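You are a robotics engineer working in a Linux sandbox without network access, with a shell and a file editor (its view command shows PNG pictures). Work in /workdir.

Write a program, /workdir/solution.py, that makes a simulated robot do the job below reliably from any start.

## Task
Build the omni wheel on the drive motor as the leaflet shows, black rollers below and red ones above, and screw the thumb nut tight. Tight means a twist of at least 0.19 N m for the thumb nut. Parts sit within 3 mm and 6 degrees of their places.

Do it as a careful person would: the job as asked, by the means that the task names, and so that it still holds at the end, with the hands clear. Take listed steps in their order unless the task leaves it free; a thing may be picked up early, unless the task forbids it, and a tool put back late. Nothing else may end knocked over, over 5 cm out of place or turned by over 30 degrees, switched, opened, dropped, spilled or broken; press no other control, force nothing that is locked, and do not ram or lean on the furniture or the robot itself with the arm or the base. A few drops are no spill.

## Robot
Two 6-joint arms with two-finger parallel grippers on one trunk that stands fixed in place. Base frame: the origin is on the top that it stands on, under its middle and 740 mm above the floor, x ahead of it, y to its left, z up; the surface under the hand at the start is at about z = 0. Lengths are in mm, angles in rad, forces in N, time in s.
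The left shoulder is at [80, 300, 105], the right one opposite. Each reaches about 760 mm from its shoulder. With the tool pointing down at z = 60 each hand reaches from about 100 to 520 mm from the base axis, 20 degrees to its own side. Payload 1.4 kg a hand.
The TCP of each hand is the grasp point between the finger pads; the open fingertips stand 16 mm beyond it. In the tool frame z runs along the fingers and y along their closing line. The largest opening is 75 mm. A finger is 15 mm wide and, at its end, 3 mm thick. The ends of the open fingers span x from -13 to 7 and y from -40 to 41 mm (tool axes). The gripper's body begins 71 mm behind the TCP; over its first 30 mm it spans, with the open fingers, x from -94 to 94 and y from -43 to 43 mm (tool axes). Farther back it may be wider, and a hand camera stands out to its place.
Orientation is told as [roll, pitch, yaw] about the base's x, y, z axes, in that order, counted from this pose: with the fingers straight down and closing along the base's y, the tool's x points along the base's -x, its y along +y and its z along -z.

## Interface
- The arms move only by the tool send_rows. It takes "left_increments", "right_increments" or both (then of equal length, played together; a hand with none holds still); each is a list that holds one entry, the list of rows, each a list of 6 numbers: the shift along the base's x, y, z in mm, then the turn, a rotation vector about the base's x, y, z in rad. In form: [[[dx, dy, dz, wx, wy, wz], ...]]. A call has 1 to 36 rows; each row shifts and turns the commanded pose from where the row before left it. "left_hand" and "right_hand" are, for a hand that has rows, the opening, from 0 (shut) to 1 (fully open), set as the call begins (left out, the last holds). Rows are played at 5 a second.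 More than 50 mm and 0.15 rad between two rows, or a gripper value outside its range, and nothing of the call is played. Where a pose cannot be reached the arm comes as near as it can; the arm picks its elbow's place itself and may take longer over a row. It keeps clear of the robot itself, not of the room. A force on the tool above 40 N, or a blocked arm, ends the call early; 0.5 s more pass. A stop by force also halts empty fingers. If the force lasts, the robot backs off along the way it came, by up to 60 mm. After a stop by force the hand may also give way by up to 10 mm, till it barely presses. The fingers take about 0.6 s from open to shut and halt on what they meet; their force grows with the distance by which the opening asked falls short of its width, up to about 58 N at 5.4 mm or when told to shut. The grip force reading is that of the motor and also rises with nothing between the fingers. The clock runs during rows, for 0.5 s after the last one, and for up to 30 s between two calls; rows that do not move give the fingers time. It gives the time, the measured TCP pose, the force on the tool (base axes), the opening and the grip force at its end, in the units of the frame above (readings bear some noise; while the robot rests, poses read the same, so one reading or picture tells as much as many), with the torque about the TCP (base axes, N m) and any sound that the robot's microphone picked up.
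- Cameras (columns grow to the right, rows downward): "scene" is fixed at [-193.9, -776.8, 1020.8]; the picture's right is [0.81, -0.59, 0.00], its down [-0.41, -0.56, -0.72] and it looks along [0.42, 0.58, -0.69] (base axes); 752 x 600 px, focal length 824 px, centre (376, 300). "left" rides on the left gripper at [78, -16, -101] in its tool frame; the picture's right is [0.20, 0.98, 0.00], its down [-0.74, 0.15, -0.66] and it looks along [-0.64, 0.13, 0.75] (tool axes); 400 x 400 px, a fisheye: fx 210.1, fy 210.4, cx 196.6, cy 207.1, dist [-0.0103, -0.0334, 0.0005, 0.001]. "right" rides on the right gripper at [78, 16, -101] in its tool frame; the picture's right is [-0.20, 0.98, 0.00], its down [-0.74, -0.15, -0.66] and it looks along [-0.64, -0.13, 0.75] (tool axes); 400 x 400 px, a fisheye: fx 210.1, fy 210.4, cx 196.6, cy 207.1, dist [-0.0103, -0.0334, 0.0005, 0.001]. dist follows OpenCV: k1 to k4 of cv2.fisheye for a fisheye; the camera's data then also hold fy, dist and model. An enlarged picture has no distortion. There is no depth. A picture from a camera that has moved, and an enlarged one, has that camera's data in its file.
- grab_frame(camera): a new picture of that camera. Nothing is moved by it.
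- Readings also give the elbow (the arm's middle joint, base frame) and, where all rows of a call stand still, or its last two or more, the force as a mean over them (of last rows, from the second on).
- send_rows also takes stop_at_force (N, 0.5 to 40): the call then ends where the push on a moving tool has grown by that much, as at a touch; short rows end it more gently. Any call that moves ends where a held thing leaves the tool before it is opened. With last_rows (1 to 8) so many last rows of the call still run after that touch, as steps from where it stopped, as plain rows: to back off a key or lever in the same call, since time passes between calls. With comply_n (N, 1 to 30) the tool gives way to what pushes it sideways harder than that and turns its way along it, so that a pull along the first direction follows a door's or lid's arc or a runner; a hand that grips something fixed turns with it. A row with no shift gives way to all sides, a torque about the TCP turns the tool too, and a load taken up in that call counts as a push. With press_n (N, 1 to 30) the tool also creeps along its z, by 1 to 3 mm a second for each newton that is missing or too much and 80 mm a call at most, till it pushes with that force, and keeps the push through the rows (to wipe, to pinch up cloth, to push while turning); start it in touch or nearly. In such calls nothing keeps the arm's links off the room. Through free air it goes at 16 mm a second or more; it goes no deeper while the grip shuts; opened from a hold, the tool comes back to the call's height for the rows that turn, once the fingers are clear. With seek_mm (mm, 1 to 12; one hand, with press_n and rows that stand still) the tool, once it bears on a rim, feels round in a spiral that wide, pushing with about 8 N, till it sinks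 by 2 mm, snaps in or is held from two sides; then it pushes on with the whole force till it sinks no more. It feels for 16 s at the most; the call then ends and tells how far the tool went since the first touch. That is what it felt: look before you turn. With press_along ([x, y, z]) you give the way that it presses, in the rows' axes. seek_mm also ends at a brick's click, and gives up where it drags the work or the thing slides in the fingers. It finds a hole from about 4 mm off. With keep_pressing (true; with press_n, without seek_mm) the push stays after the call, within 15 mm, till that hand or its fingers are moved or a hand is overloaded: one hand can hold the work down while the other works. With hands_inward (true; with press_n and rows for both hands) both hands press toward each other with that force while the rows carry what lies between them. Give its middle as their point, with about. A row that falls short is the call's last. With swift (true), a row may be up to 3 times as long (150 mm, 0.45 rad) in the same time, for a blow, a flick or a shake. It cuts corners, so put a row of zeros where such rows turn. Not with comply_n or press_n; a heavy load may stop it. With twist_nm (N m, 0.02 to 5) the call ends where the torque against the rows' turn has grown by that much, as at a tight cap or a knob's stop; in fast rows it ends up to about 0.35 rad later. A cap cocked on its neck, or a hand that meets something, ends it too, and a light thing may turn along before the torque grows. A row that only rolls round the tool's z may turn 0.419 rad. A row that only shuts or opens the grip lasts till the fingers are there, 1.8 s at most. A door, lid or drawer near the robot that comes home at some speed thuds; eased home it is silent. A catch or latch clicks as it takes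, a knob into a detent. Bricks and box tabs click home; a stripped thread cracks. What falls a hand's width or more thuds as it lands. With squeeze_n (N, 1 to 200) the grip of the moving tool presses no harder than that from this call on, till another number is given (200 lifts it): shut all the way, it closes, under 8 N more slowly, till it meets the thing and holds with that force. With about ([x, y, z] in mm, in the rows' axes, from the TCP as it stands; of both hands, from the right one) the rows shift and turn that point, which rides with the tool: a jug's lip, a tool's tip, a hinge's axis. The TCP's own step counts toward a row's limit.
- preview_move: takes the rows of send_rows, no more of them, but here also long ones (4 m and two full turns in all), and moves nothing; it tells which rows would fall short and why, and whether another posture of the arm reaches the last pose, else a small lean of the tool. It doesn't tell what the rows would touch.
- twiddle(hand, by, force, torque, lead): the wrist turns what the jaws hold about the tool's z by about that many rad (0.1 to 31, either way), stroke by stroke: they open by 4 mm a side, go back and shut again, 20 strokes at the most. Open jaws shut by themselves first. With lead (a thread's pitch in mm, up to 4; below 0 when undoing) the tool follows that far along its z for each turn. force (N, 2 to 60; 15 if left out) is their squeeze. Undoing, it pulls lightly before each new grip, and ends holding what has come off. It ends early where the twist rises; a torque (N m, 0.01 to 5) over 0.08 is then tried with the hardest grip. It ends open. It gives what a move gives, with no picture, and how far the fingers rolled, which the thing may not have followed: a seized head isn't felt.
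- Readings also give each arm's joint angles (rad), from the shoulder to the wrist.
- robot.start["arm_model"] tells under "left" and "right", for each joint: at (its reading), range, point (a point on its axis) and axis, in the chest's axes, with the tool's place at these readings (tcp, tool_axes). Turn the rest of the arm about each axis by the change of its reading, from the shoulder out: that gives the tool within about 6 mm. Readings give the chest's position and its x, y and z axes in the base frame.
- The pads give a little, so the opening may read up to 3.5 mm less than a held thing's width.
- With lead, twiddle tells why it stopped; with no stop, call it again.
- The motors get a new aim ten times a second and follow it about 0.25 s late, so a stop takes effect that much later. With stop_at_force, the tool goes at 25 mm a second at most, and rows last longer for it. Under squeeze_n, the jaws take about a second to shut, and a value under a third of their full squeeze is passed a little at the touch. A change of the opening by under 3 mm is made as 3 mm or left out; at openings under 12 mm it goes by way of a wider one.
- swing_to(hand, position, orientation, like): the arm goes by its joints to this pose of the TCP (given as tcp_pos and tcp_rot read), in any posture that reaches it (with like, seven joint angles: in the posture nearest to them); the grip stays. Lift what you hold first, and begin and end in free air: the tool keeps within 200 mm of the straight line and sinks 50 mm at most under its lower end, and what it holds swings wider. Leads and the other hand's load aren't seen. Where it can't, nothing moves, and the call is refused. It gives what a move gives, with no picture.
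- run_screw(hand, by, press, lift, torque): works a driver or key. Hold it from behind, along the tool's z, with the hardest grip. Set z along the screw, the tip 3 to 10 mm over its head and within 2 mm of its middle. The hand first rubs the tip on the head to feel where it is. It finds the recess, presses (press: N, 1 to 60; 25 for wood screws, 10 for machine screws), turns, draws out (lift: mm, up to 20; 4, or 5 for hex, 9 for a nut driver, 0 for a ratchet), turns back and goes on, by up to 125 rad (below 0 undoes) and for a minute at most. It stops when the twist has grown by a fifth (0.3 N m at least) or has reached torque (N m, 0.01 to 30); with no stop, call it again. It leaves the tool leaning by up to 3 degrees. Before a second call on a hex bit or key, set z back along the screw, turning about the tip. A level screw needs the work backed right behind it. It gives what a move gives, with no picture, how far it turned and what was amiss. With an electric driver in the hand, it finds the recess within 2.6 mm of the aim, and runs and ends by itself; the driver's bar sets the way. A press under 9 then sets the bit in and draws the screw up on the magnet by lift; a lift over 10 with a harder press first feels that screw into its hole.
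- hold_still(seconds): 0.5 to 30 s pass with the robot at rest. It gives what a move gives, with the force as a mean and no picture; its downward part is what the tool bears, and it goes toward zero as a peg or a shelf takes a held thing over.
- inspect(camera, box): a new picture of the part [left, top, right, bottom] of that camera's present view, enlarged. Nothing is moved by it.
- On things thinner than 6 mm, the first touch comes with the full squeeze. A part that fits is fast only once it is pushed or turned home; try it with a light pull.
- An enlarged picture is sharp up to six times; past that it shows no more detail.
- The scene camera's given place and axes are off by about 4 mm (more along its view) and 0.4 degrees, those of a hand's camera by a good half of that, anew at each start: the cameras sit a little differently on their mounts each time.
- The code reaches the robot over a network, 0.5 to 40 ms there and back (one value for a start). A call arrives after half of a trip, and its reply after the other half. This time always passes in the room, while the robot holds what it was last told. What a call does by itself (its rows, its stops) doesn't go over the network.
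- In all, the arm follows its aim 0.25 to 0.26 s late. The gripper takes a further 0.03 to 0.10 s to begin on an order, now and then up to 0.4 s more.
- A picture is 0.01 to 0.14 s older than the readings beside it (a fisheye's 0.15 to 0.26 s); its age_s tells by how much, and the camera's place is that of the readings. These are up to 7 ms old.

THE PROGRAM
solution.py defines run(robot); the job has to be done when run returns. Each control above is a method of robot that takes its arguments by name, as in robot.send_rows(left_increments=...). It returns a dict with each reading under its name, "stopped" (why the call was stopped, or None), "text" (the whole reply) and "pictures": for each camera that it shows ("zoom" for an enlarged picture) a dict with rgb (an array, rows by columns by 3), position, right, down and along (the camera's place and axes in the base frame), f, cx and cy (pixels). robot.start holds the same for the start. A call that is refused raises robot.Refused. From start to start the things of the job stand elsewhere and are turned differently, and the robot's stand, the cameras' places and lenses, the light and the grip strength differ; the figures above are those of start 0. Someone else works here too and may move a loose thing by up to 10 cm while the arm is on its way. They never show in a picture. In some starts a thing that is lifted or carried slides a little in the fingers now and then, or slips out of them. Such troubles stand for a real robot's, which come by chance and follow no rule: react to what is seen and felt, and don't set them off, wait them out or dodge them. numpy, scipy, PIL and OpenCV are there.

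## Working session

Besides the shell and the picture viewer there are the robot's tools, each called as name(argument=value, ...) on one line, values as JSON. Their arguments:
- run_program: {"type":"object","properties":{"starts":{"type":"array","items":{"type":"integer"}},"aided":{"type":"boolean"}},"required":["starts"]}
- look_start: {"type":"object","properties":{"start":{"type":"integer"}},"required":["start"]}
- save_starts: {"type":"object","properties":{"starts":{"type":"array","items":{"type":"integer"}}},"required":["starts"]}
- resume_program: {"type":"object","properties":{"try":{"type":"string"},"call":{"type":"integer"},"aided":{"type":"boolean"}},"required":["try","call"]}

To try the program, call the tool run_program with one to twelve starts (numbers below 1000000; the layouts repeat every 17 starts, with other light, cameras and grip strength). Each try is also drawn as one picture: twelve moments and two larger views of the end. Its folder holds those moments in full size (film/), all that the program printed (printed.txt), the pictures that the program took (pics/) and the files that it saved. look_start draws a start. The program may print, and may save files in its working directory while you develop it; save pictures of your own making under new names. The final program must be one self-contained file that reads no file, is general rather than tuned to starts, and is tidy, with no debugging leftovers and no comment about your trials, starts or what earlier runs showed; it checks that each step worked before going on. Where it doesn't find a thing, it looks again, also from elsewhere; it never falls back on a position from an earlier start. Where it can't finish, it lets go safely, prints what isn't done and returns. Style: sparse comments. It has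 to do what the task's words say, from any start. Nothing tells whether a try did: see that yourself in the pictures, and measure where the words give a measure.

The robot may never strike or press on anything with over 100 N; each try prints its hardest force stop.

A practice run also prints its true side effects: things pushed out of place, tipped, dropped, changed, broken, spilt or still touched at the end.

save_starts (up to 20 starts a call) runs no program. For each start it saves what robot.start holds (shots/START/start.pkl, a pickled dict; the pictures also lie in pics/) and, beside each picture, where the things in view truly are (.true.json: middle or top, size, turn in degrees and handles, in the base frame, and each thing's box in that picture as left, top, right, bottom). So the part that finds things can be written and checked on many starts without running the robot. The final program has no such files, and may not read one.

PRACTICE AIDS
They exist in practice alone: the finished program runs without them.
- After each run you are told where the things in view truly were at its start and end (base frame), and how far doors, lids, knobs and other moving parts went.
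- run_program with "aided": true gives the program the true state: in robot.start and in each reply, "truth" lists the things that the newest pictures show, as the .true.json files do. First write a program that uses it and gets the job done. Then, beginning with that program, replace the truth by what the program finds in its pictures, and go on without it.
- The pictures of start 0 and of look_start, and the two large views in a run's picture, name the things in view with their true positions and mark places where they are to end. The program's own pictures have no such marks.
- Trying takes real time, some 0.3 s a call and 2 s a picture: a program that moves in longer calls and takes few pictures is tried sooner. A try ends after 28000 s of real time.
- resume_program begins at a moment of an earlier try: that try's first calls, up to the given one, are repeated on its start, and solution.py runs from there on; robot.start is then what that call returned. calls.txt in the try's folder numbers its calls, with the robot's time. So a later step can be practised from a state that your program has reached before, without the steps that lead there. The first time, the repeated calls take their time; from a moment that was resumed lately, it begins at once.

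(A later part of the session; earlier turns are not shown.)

View /workdir/runs/035_start51015/film.png

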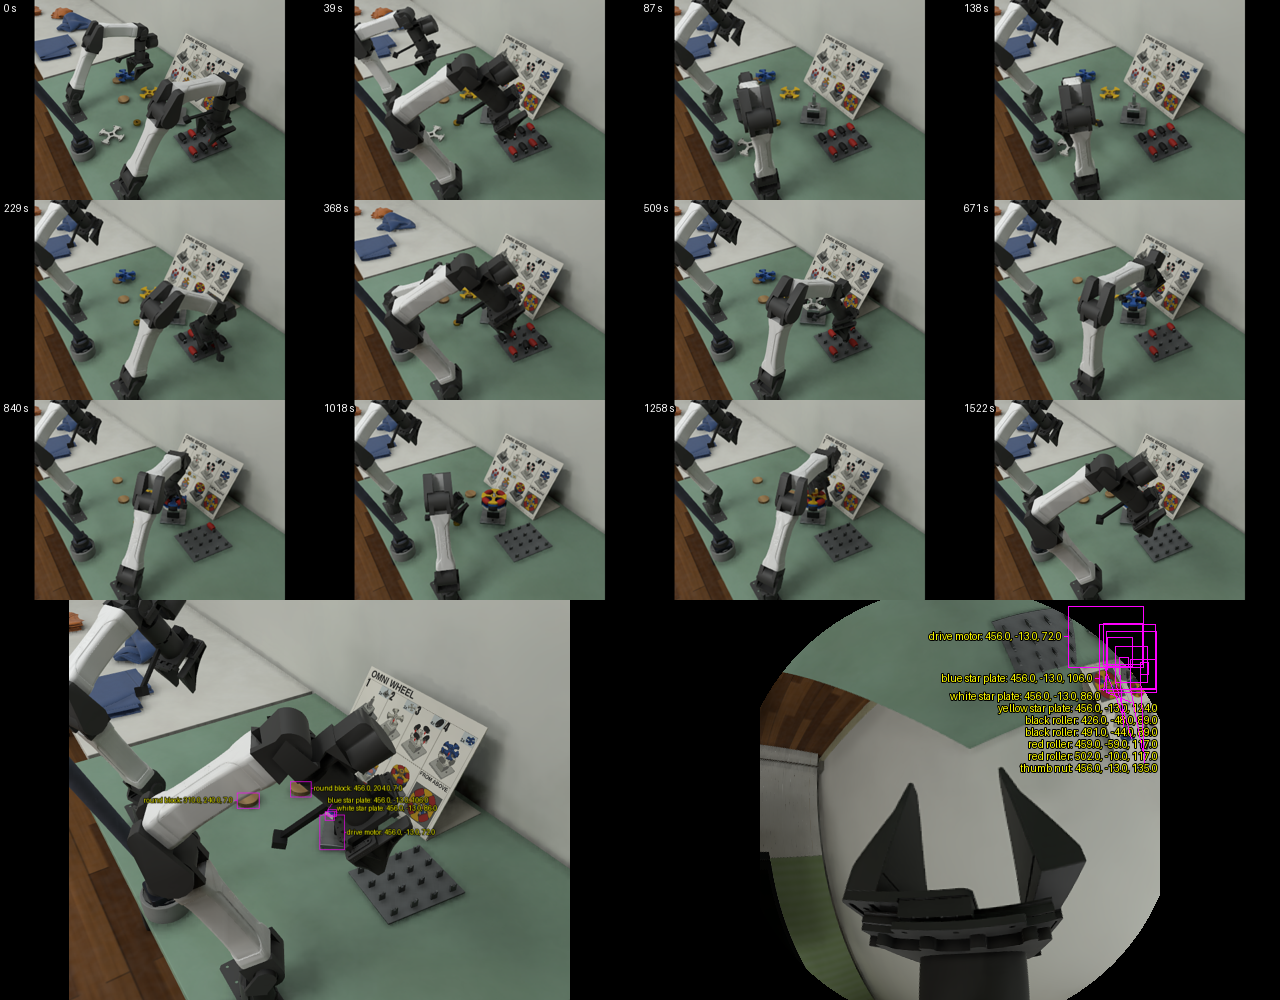

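```bash
cd /workdir; cat dev/sheet.py; for s in 51000 51014 51015; do echo $s; ls runs/035_start$s; ls runs/035_start$s/pics | grep png | wc -l; head -5 runs/035_start$s/calls.txt | cut -c1-200; done; grep -il -E "crack|thud" runs/03[345]_*/calls.txt runs/03[345]_*/printed.txt
```

```text
# python3 sheet.py rundir first last step  -> /tmp/m.png (the program's own pictures)
import sys,glob,cv2,numpy as np,os
d='/workdir/runs/'+sys.argv[1]+'/pics/'; fs=sorted(glob.glob(d+'*.png'),key=lambda f:int(os.path.basename(f).split('_')[0]))
num=lambda f:int(os.path.basename(f).split('_')[0])
a,b,st=map(int,sys.argv[2:5]); fs=[f for f in fs if a<=num(f)<=b][::st][:30]; S=int(sys.argv[5]) if len(sys.argv)>5 else 220
ims=[]
for f in fs:
    im=cv2.resize(cv2.imread(f),(S,S)); cv2.putText(im,os.path.basename(f)[:-4],(3,14),0,.45,(0,0,255),1); ims.append(im)
n=max(1320//S,1); ims+=[np.zeros((S,S,3),np.uint8)]*(-len(ims)%n)
cv2.imwrite(sys.argv[6] if len(sys.argv)>6 else '/tmp/m.png',np.vstack([np.hstack(ims[i:i+n]) for i in range(0,len(ims),n)]))
51000
calls.txt
film
film.png
pics
printed.txt
solution.py
313
1 0.1 s inspect
2 2.2 s send_rows
3 5.1 s send_rows
4 5.2 s inspect
5 7.3 s send_rows
51014
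calls.txt
film
film.png
pics
printed.txt
solution.py
336
1 0.1 s inspect
2 2.2 s send_rows
3 5.1 s send_rows
4 5.1 s inspect
5 7.3 s send_rows
51015
calls.txt
film
film.png
pics
printed.txt
solution.py
444
1 0.1 s inspect
2 2.2 s send_rows
3 5.2 s send_rows
4 5.2 s inspect
5 7.3 s send_rows
```

```bash
cd /workdir/dev; cat ../runs/035_start51015/printed.txt; python3 sheet.py 035_start51015 14 72 2 220 /tmp/a.png; python3 sheet.py 035_start51000 100 160 2 220 /tmp/b.png; python3 sheet.py 035_start51014 105 165 2 220 /tmp/c.png; ls ../runs/035_start51015/pics | grep png | head -5
```

```text
Setback: the white is out of sight
Setback: the white lies elsewhere
Setback: the white lies elsewhere
Setback: stopped in row 5 (right hand): the held thing left the tool; the commanded pose is now the measured one
Setback: the black lies elsewhere
Setback: the black needs another hold
Setback: the blue lies elsewhere
Setback: the red needs another hold
Setback: the red lies elsewhere
Setback: the motor lies elsewhere
The wheel is built and the nut is tight.
000_left.png
000_right.png
000_scene.png
001_zoom.png
005_zoom.png
```

View /tmp/a.png

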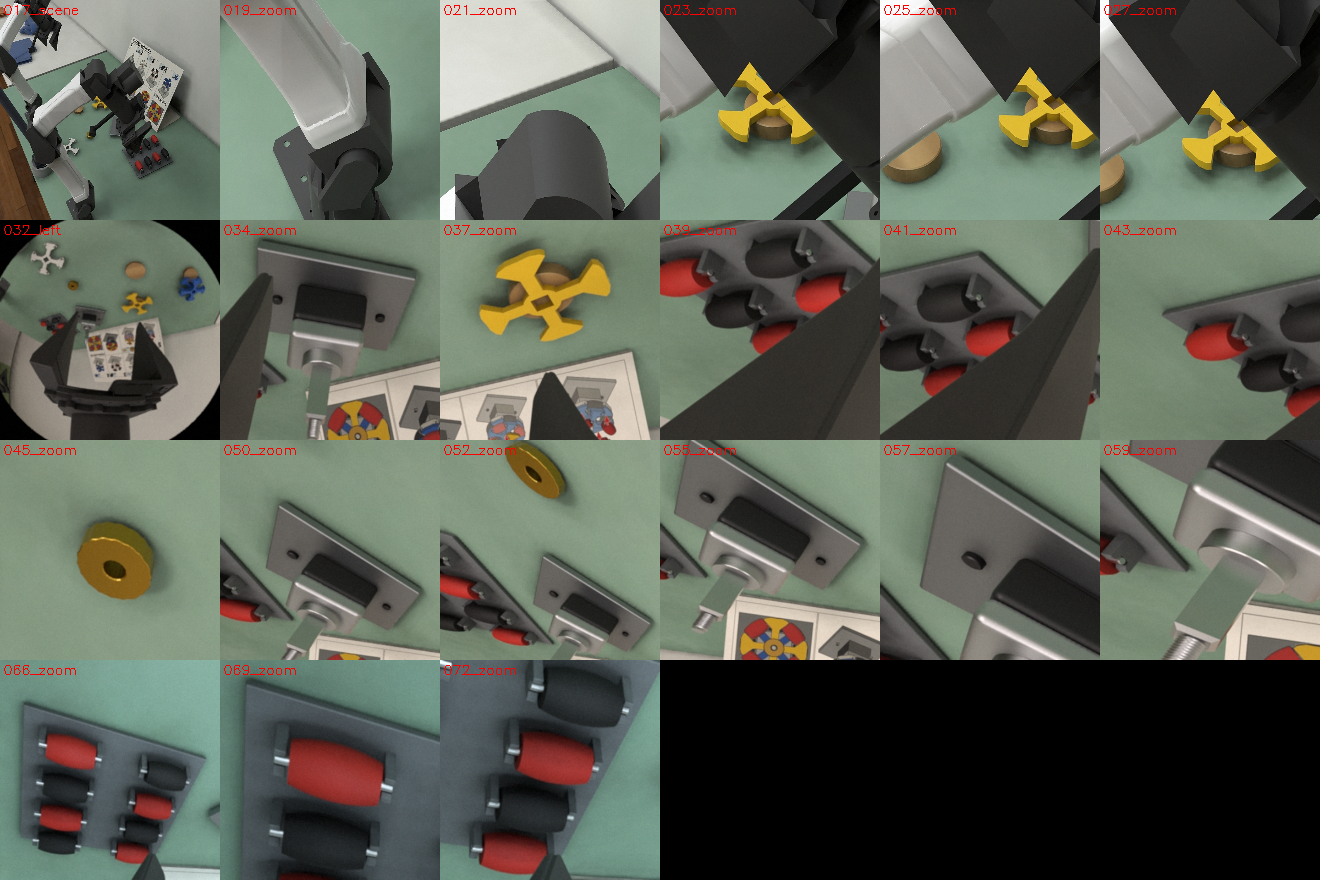

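View /tmp/b.png

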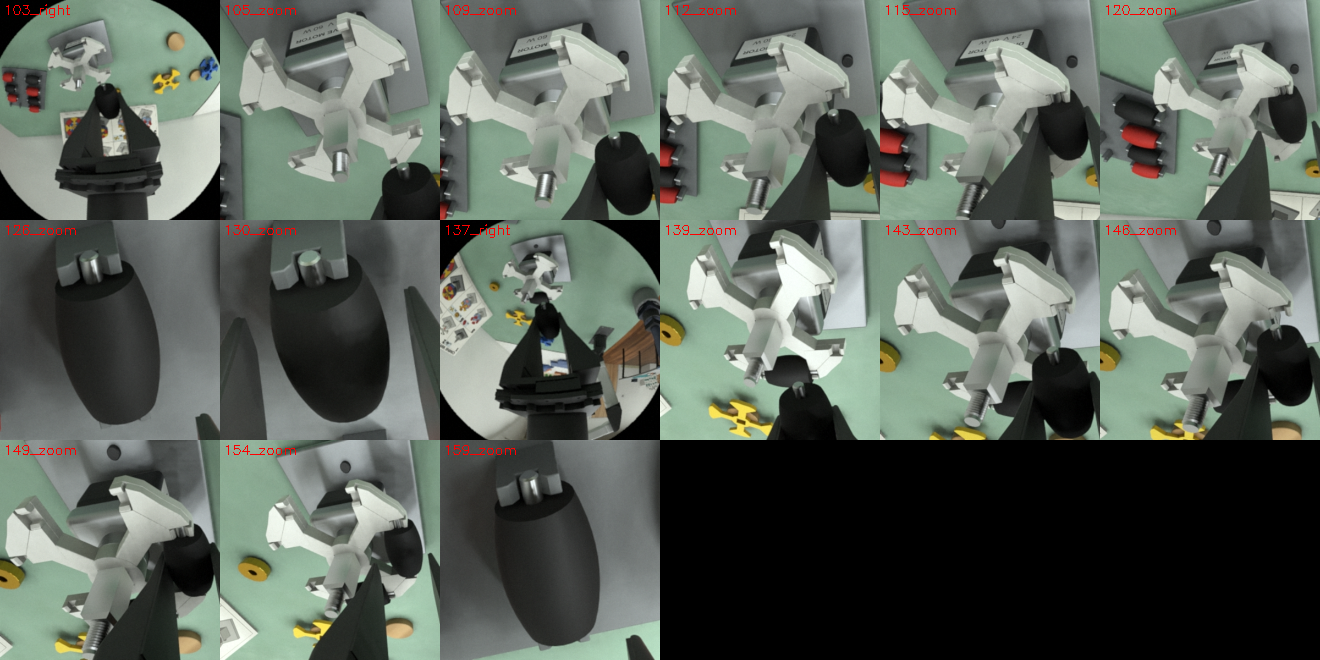

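View /tmp/c.png

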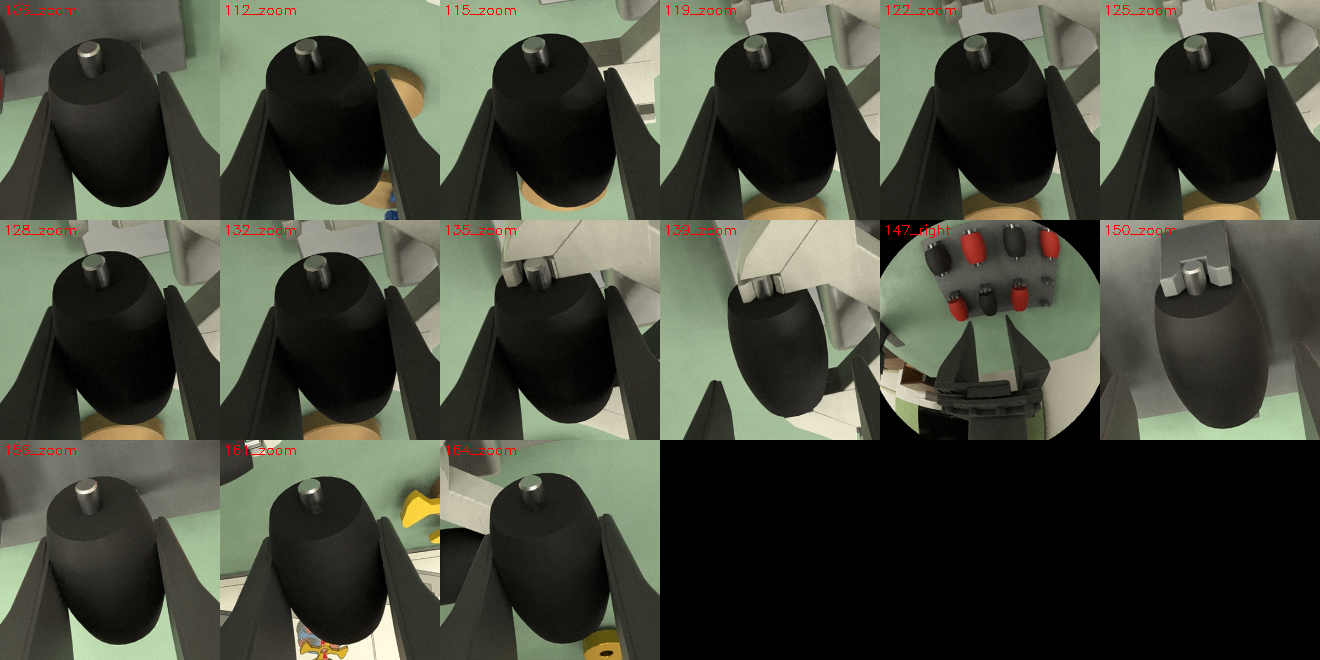

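```bash
cd /workdir/dev; python3 sheet.py 035_start51015 73 135 1 220 /tmp/a.png; python3 sheet.py 035_start51000 205 265 1 220 /tmp/b.png; python3 sheet.py 035_start51014 225 285 1 220 /tmp/c.png
```

```text
(no output)
```

View /tmp/a.png

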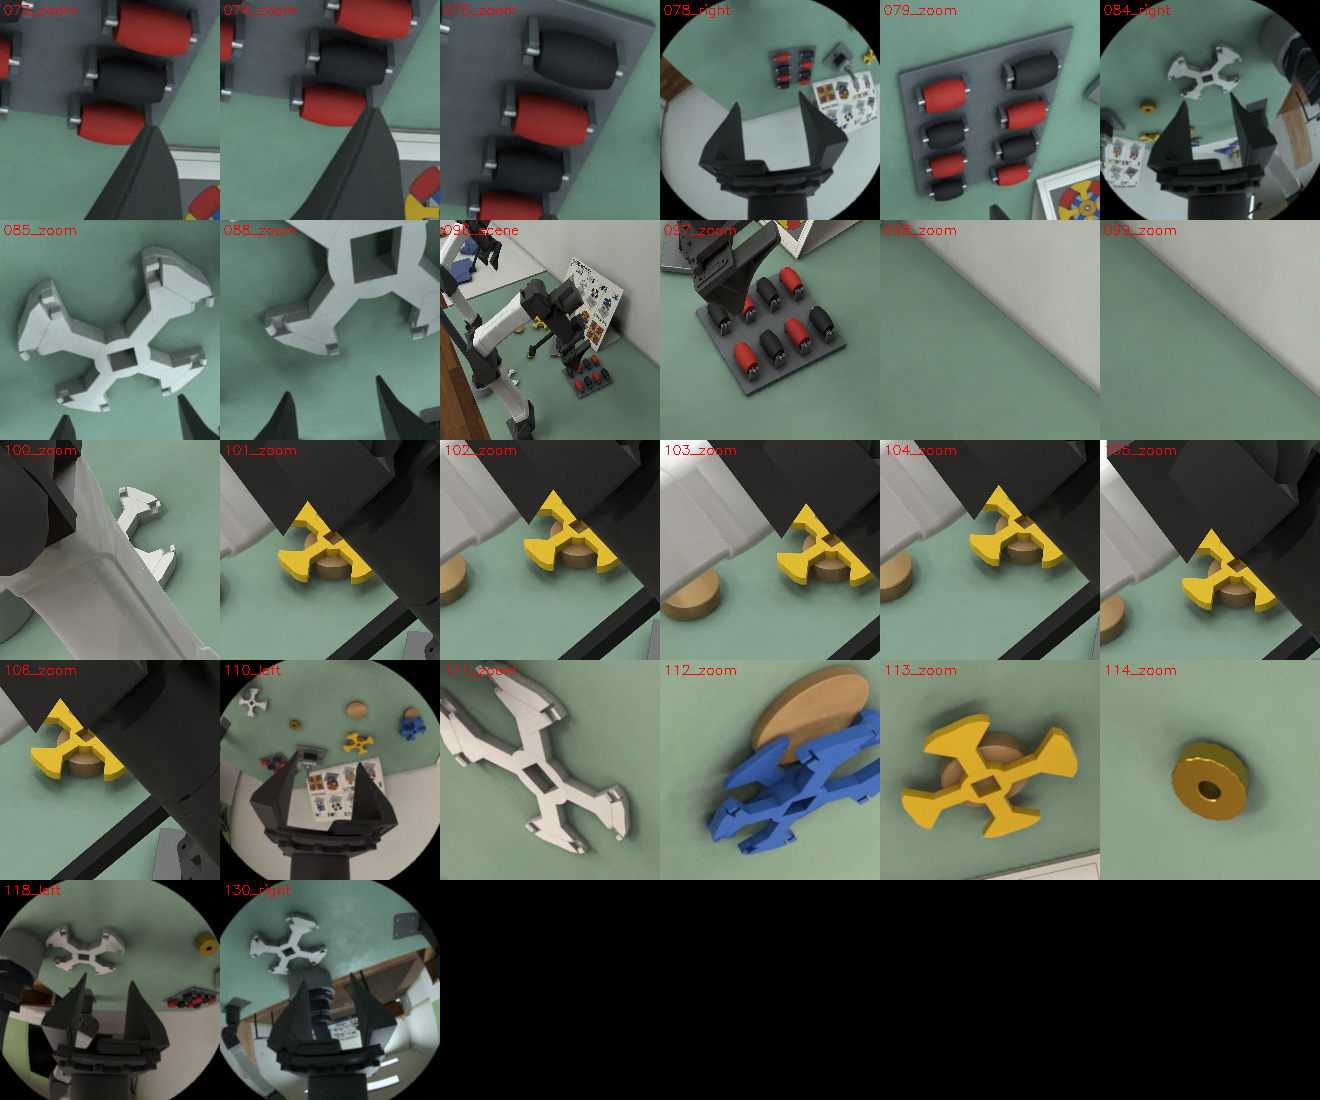

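View /tmp/b.png

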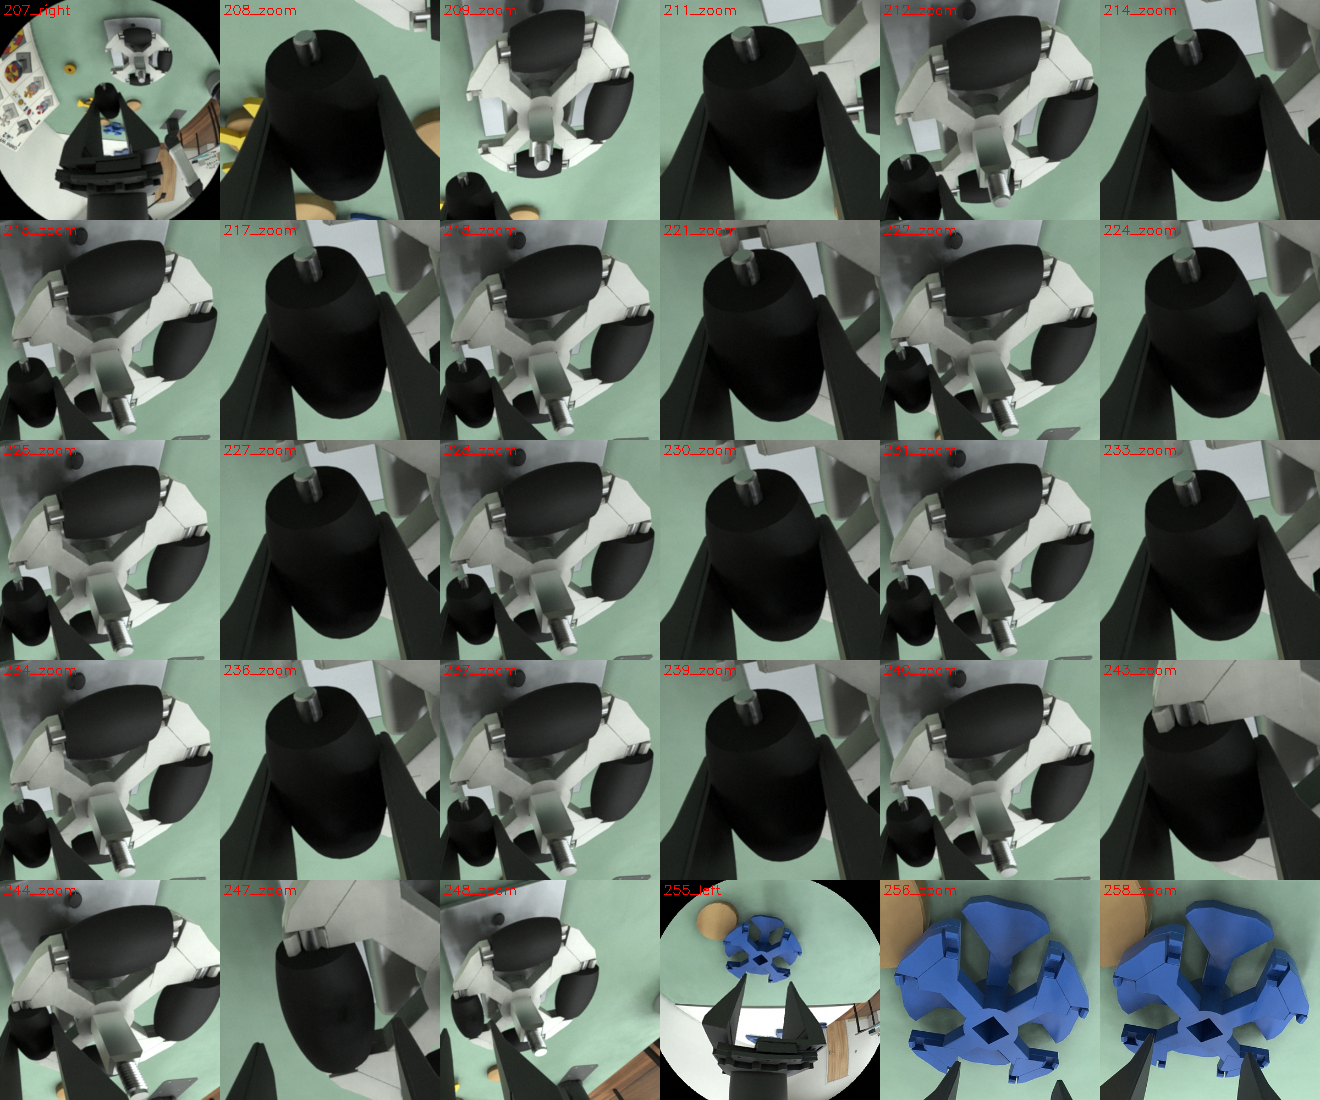

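View /tmp/c.png

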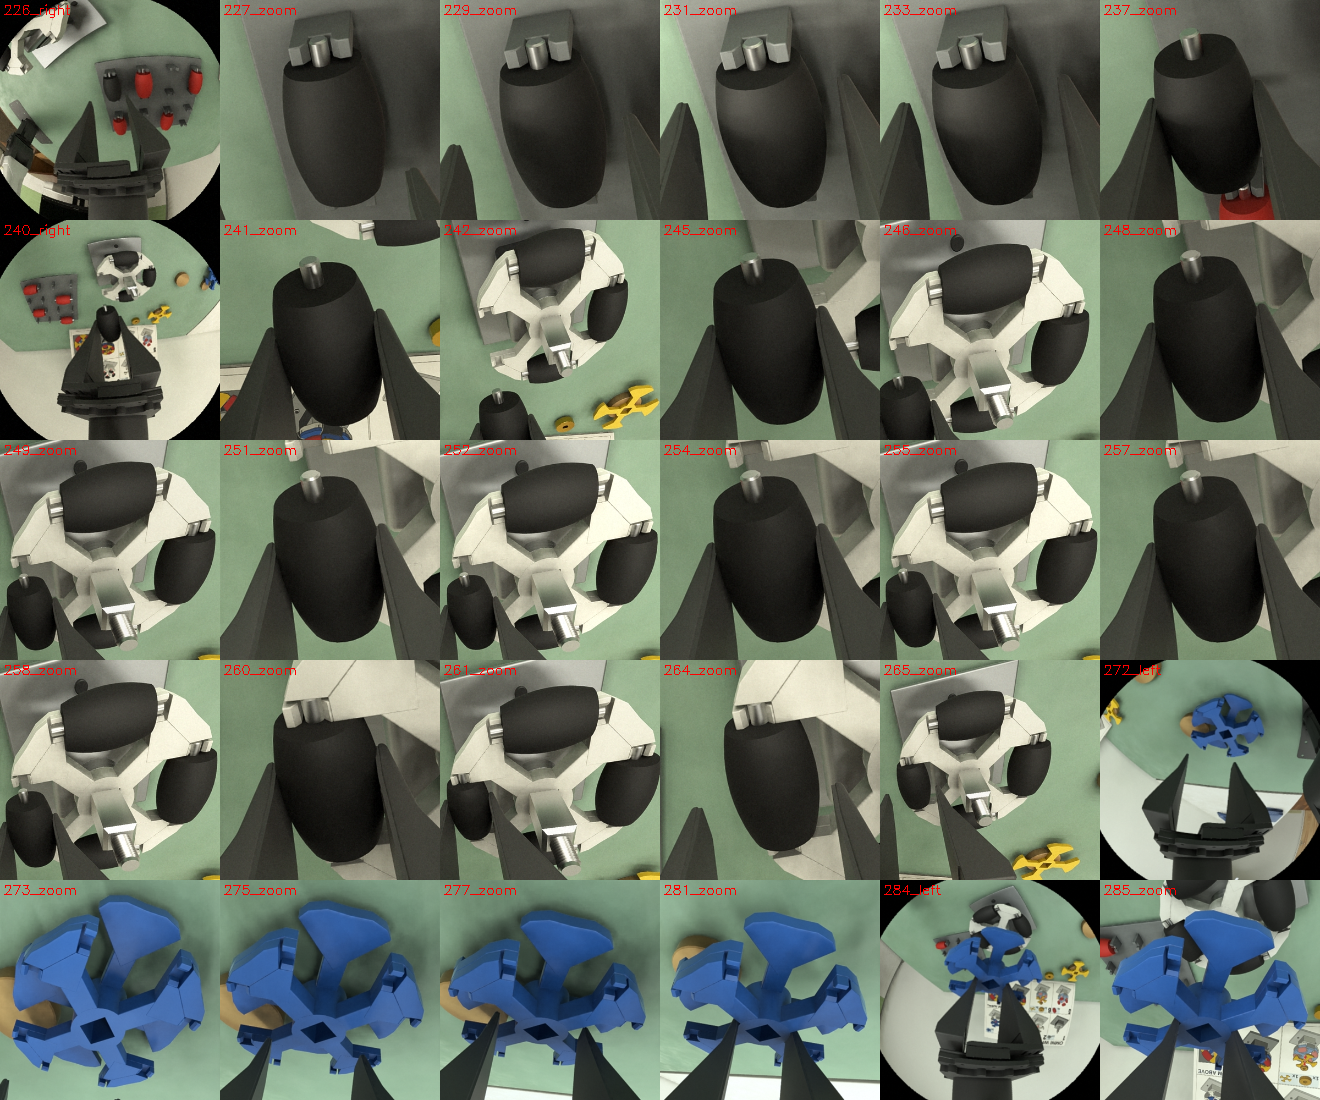

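```bash
cd /workdir/dev; grep -n -i -v -E "^[0-9]+ [0-9.]+ s (inspect|send_rows|grab_frame|swing_to)$" ../runs/035_start51015/calls.txt | head; python3 sheet.py 035_start51015 168 235 1 220 /tmp/a.png
```

```text
(no output)
```

View /tmp/a.png

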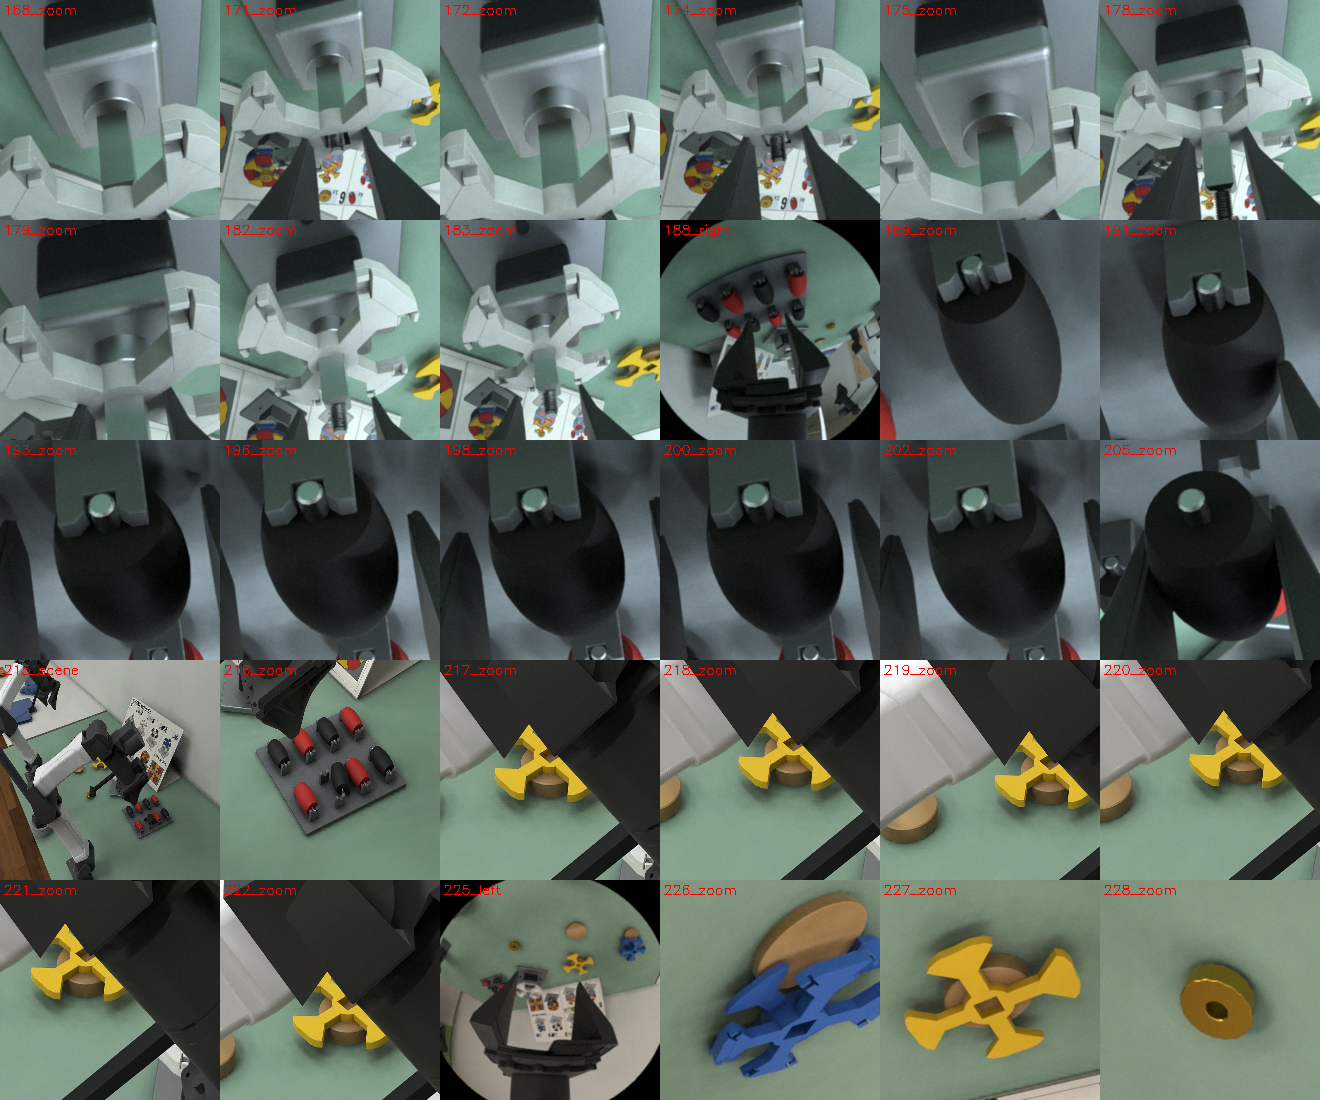

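```bash
cd /workdir; cmp solution.py runs/035_start51015/solution.py && cmp solution.py dev/final_033.py && echo "final = tested"; grep -n -E "open\(|pickle|imread|imwrite|truth|log\(" solution.py | grep -v "np.log"; grep -L "built and the nut is tight" runs/03[345]_*/printed.txt; ls -d runs/03[345]_* | wc -l
```

```text
final = tested
36
```

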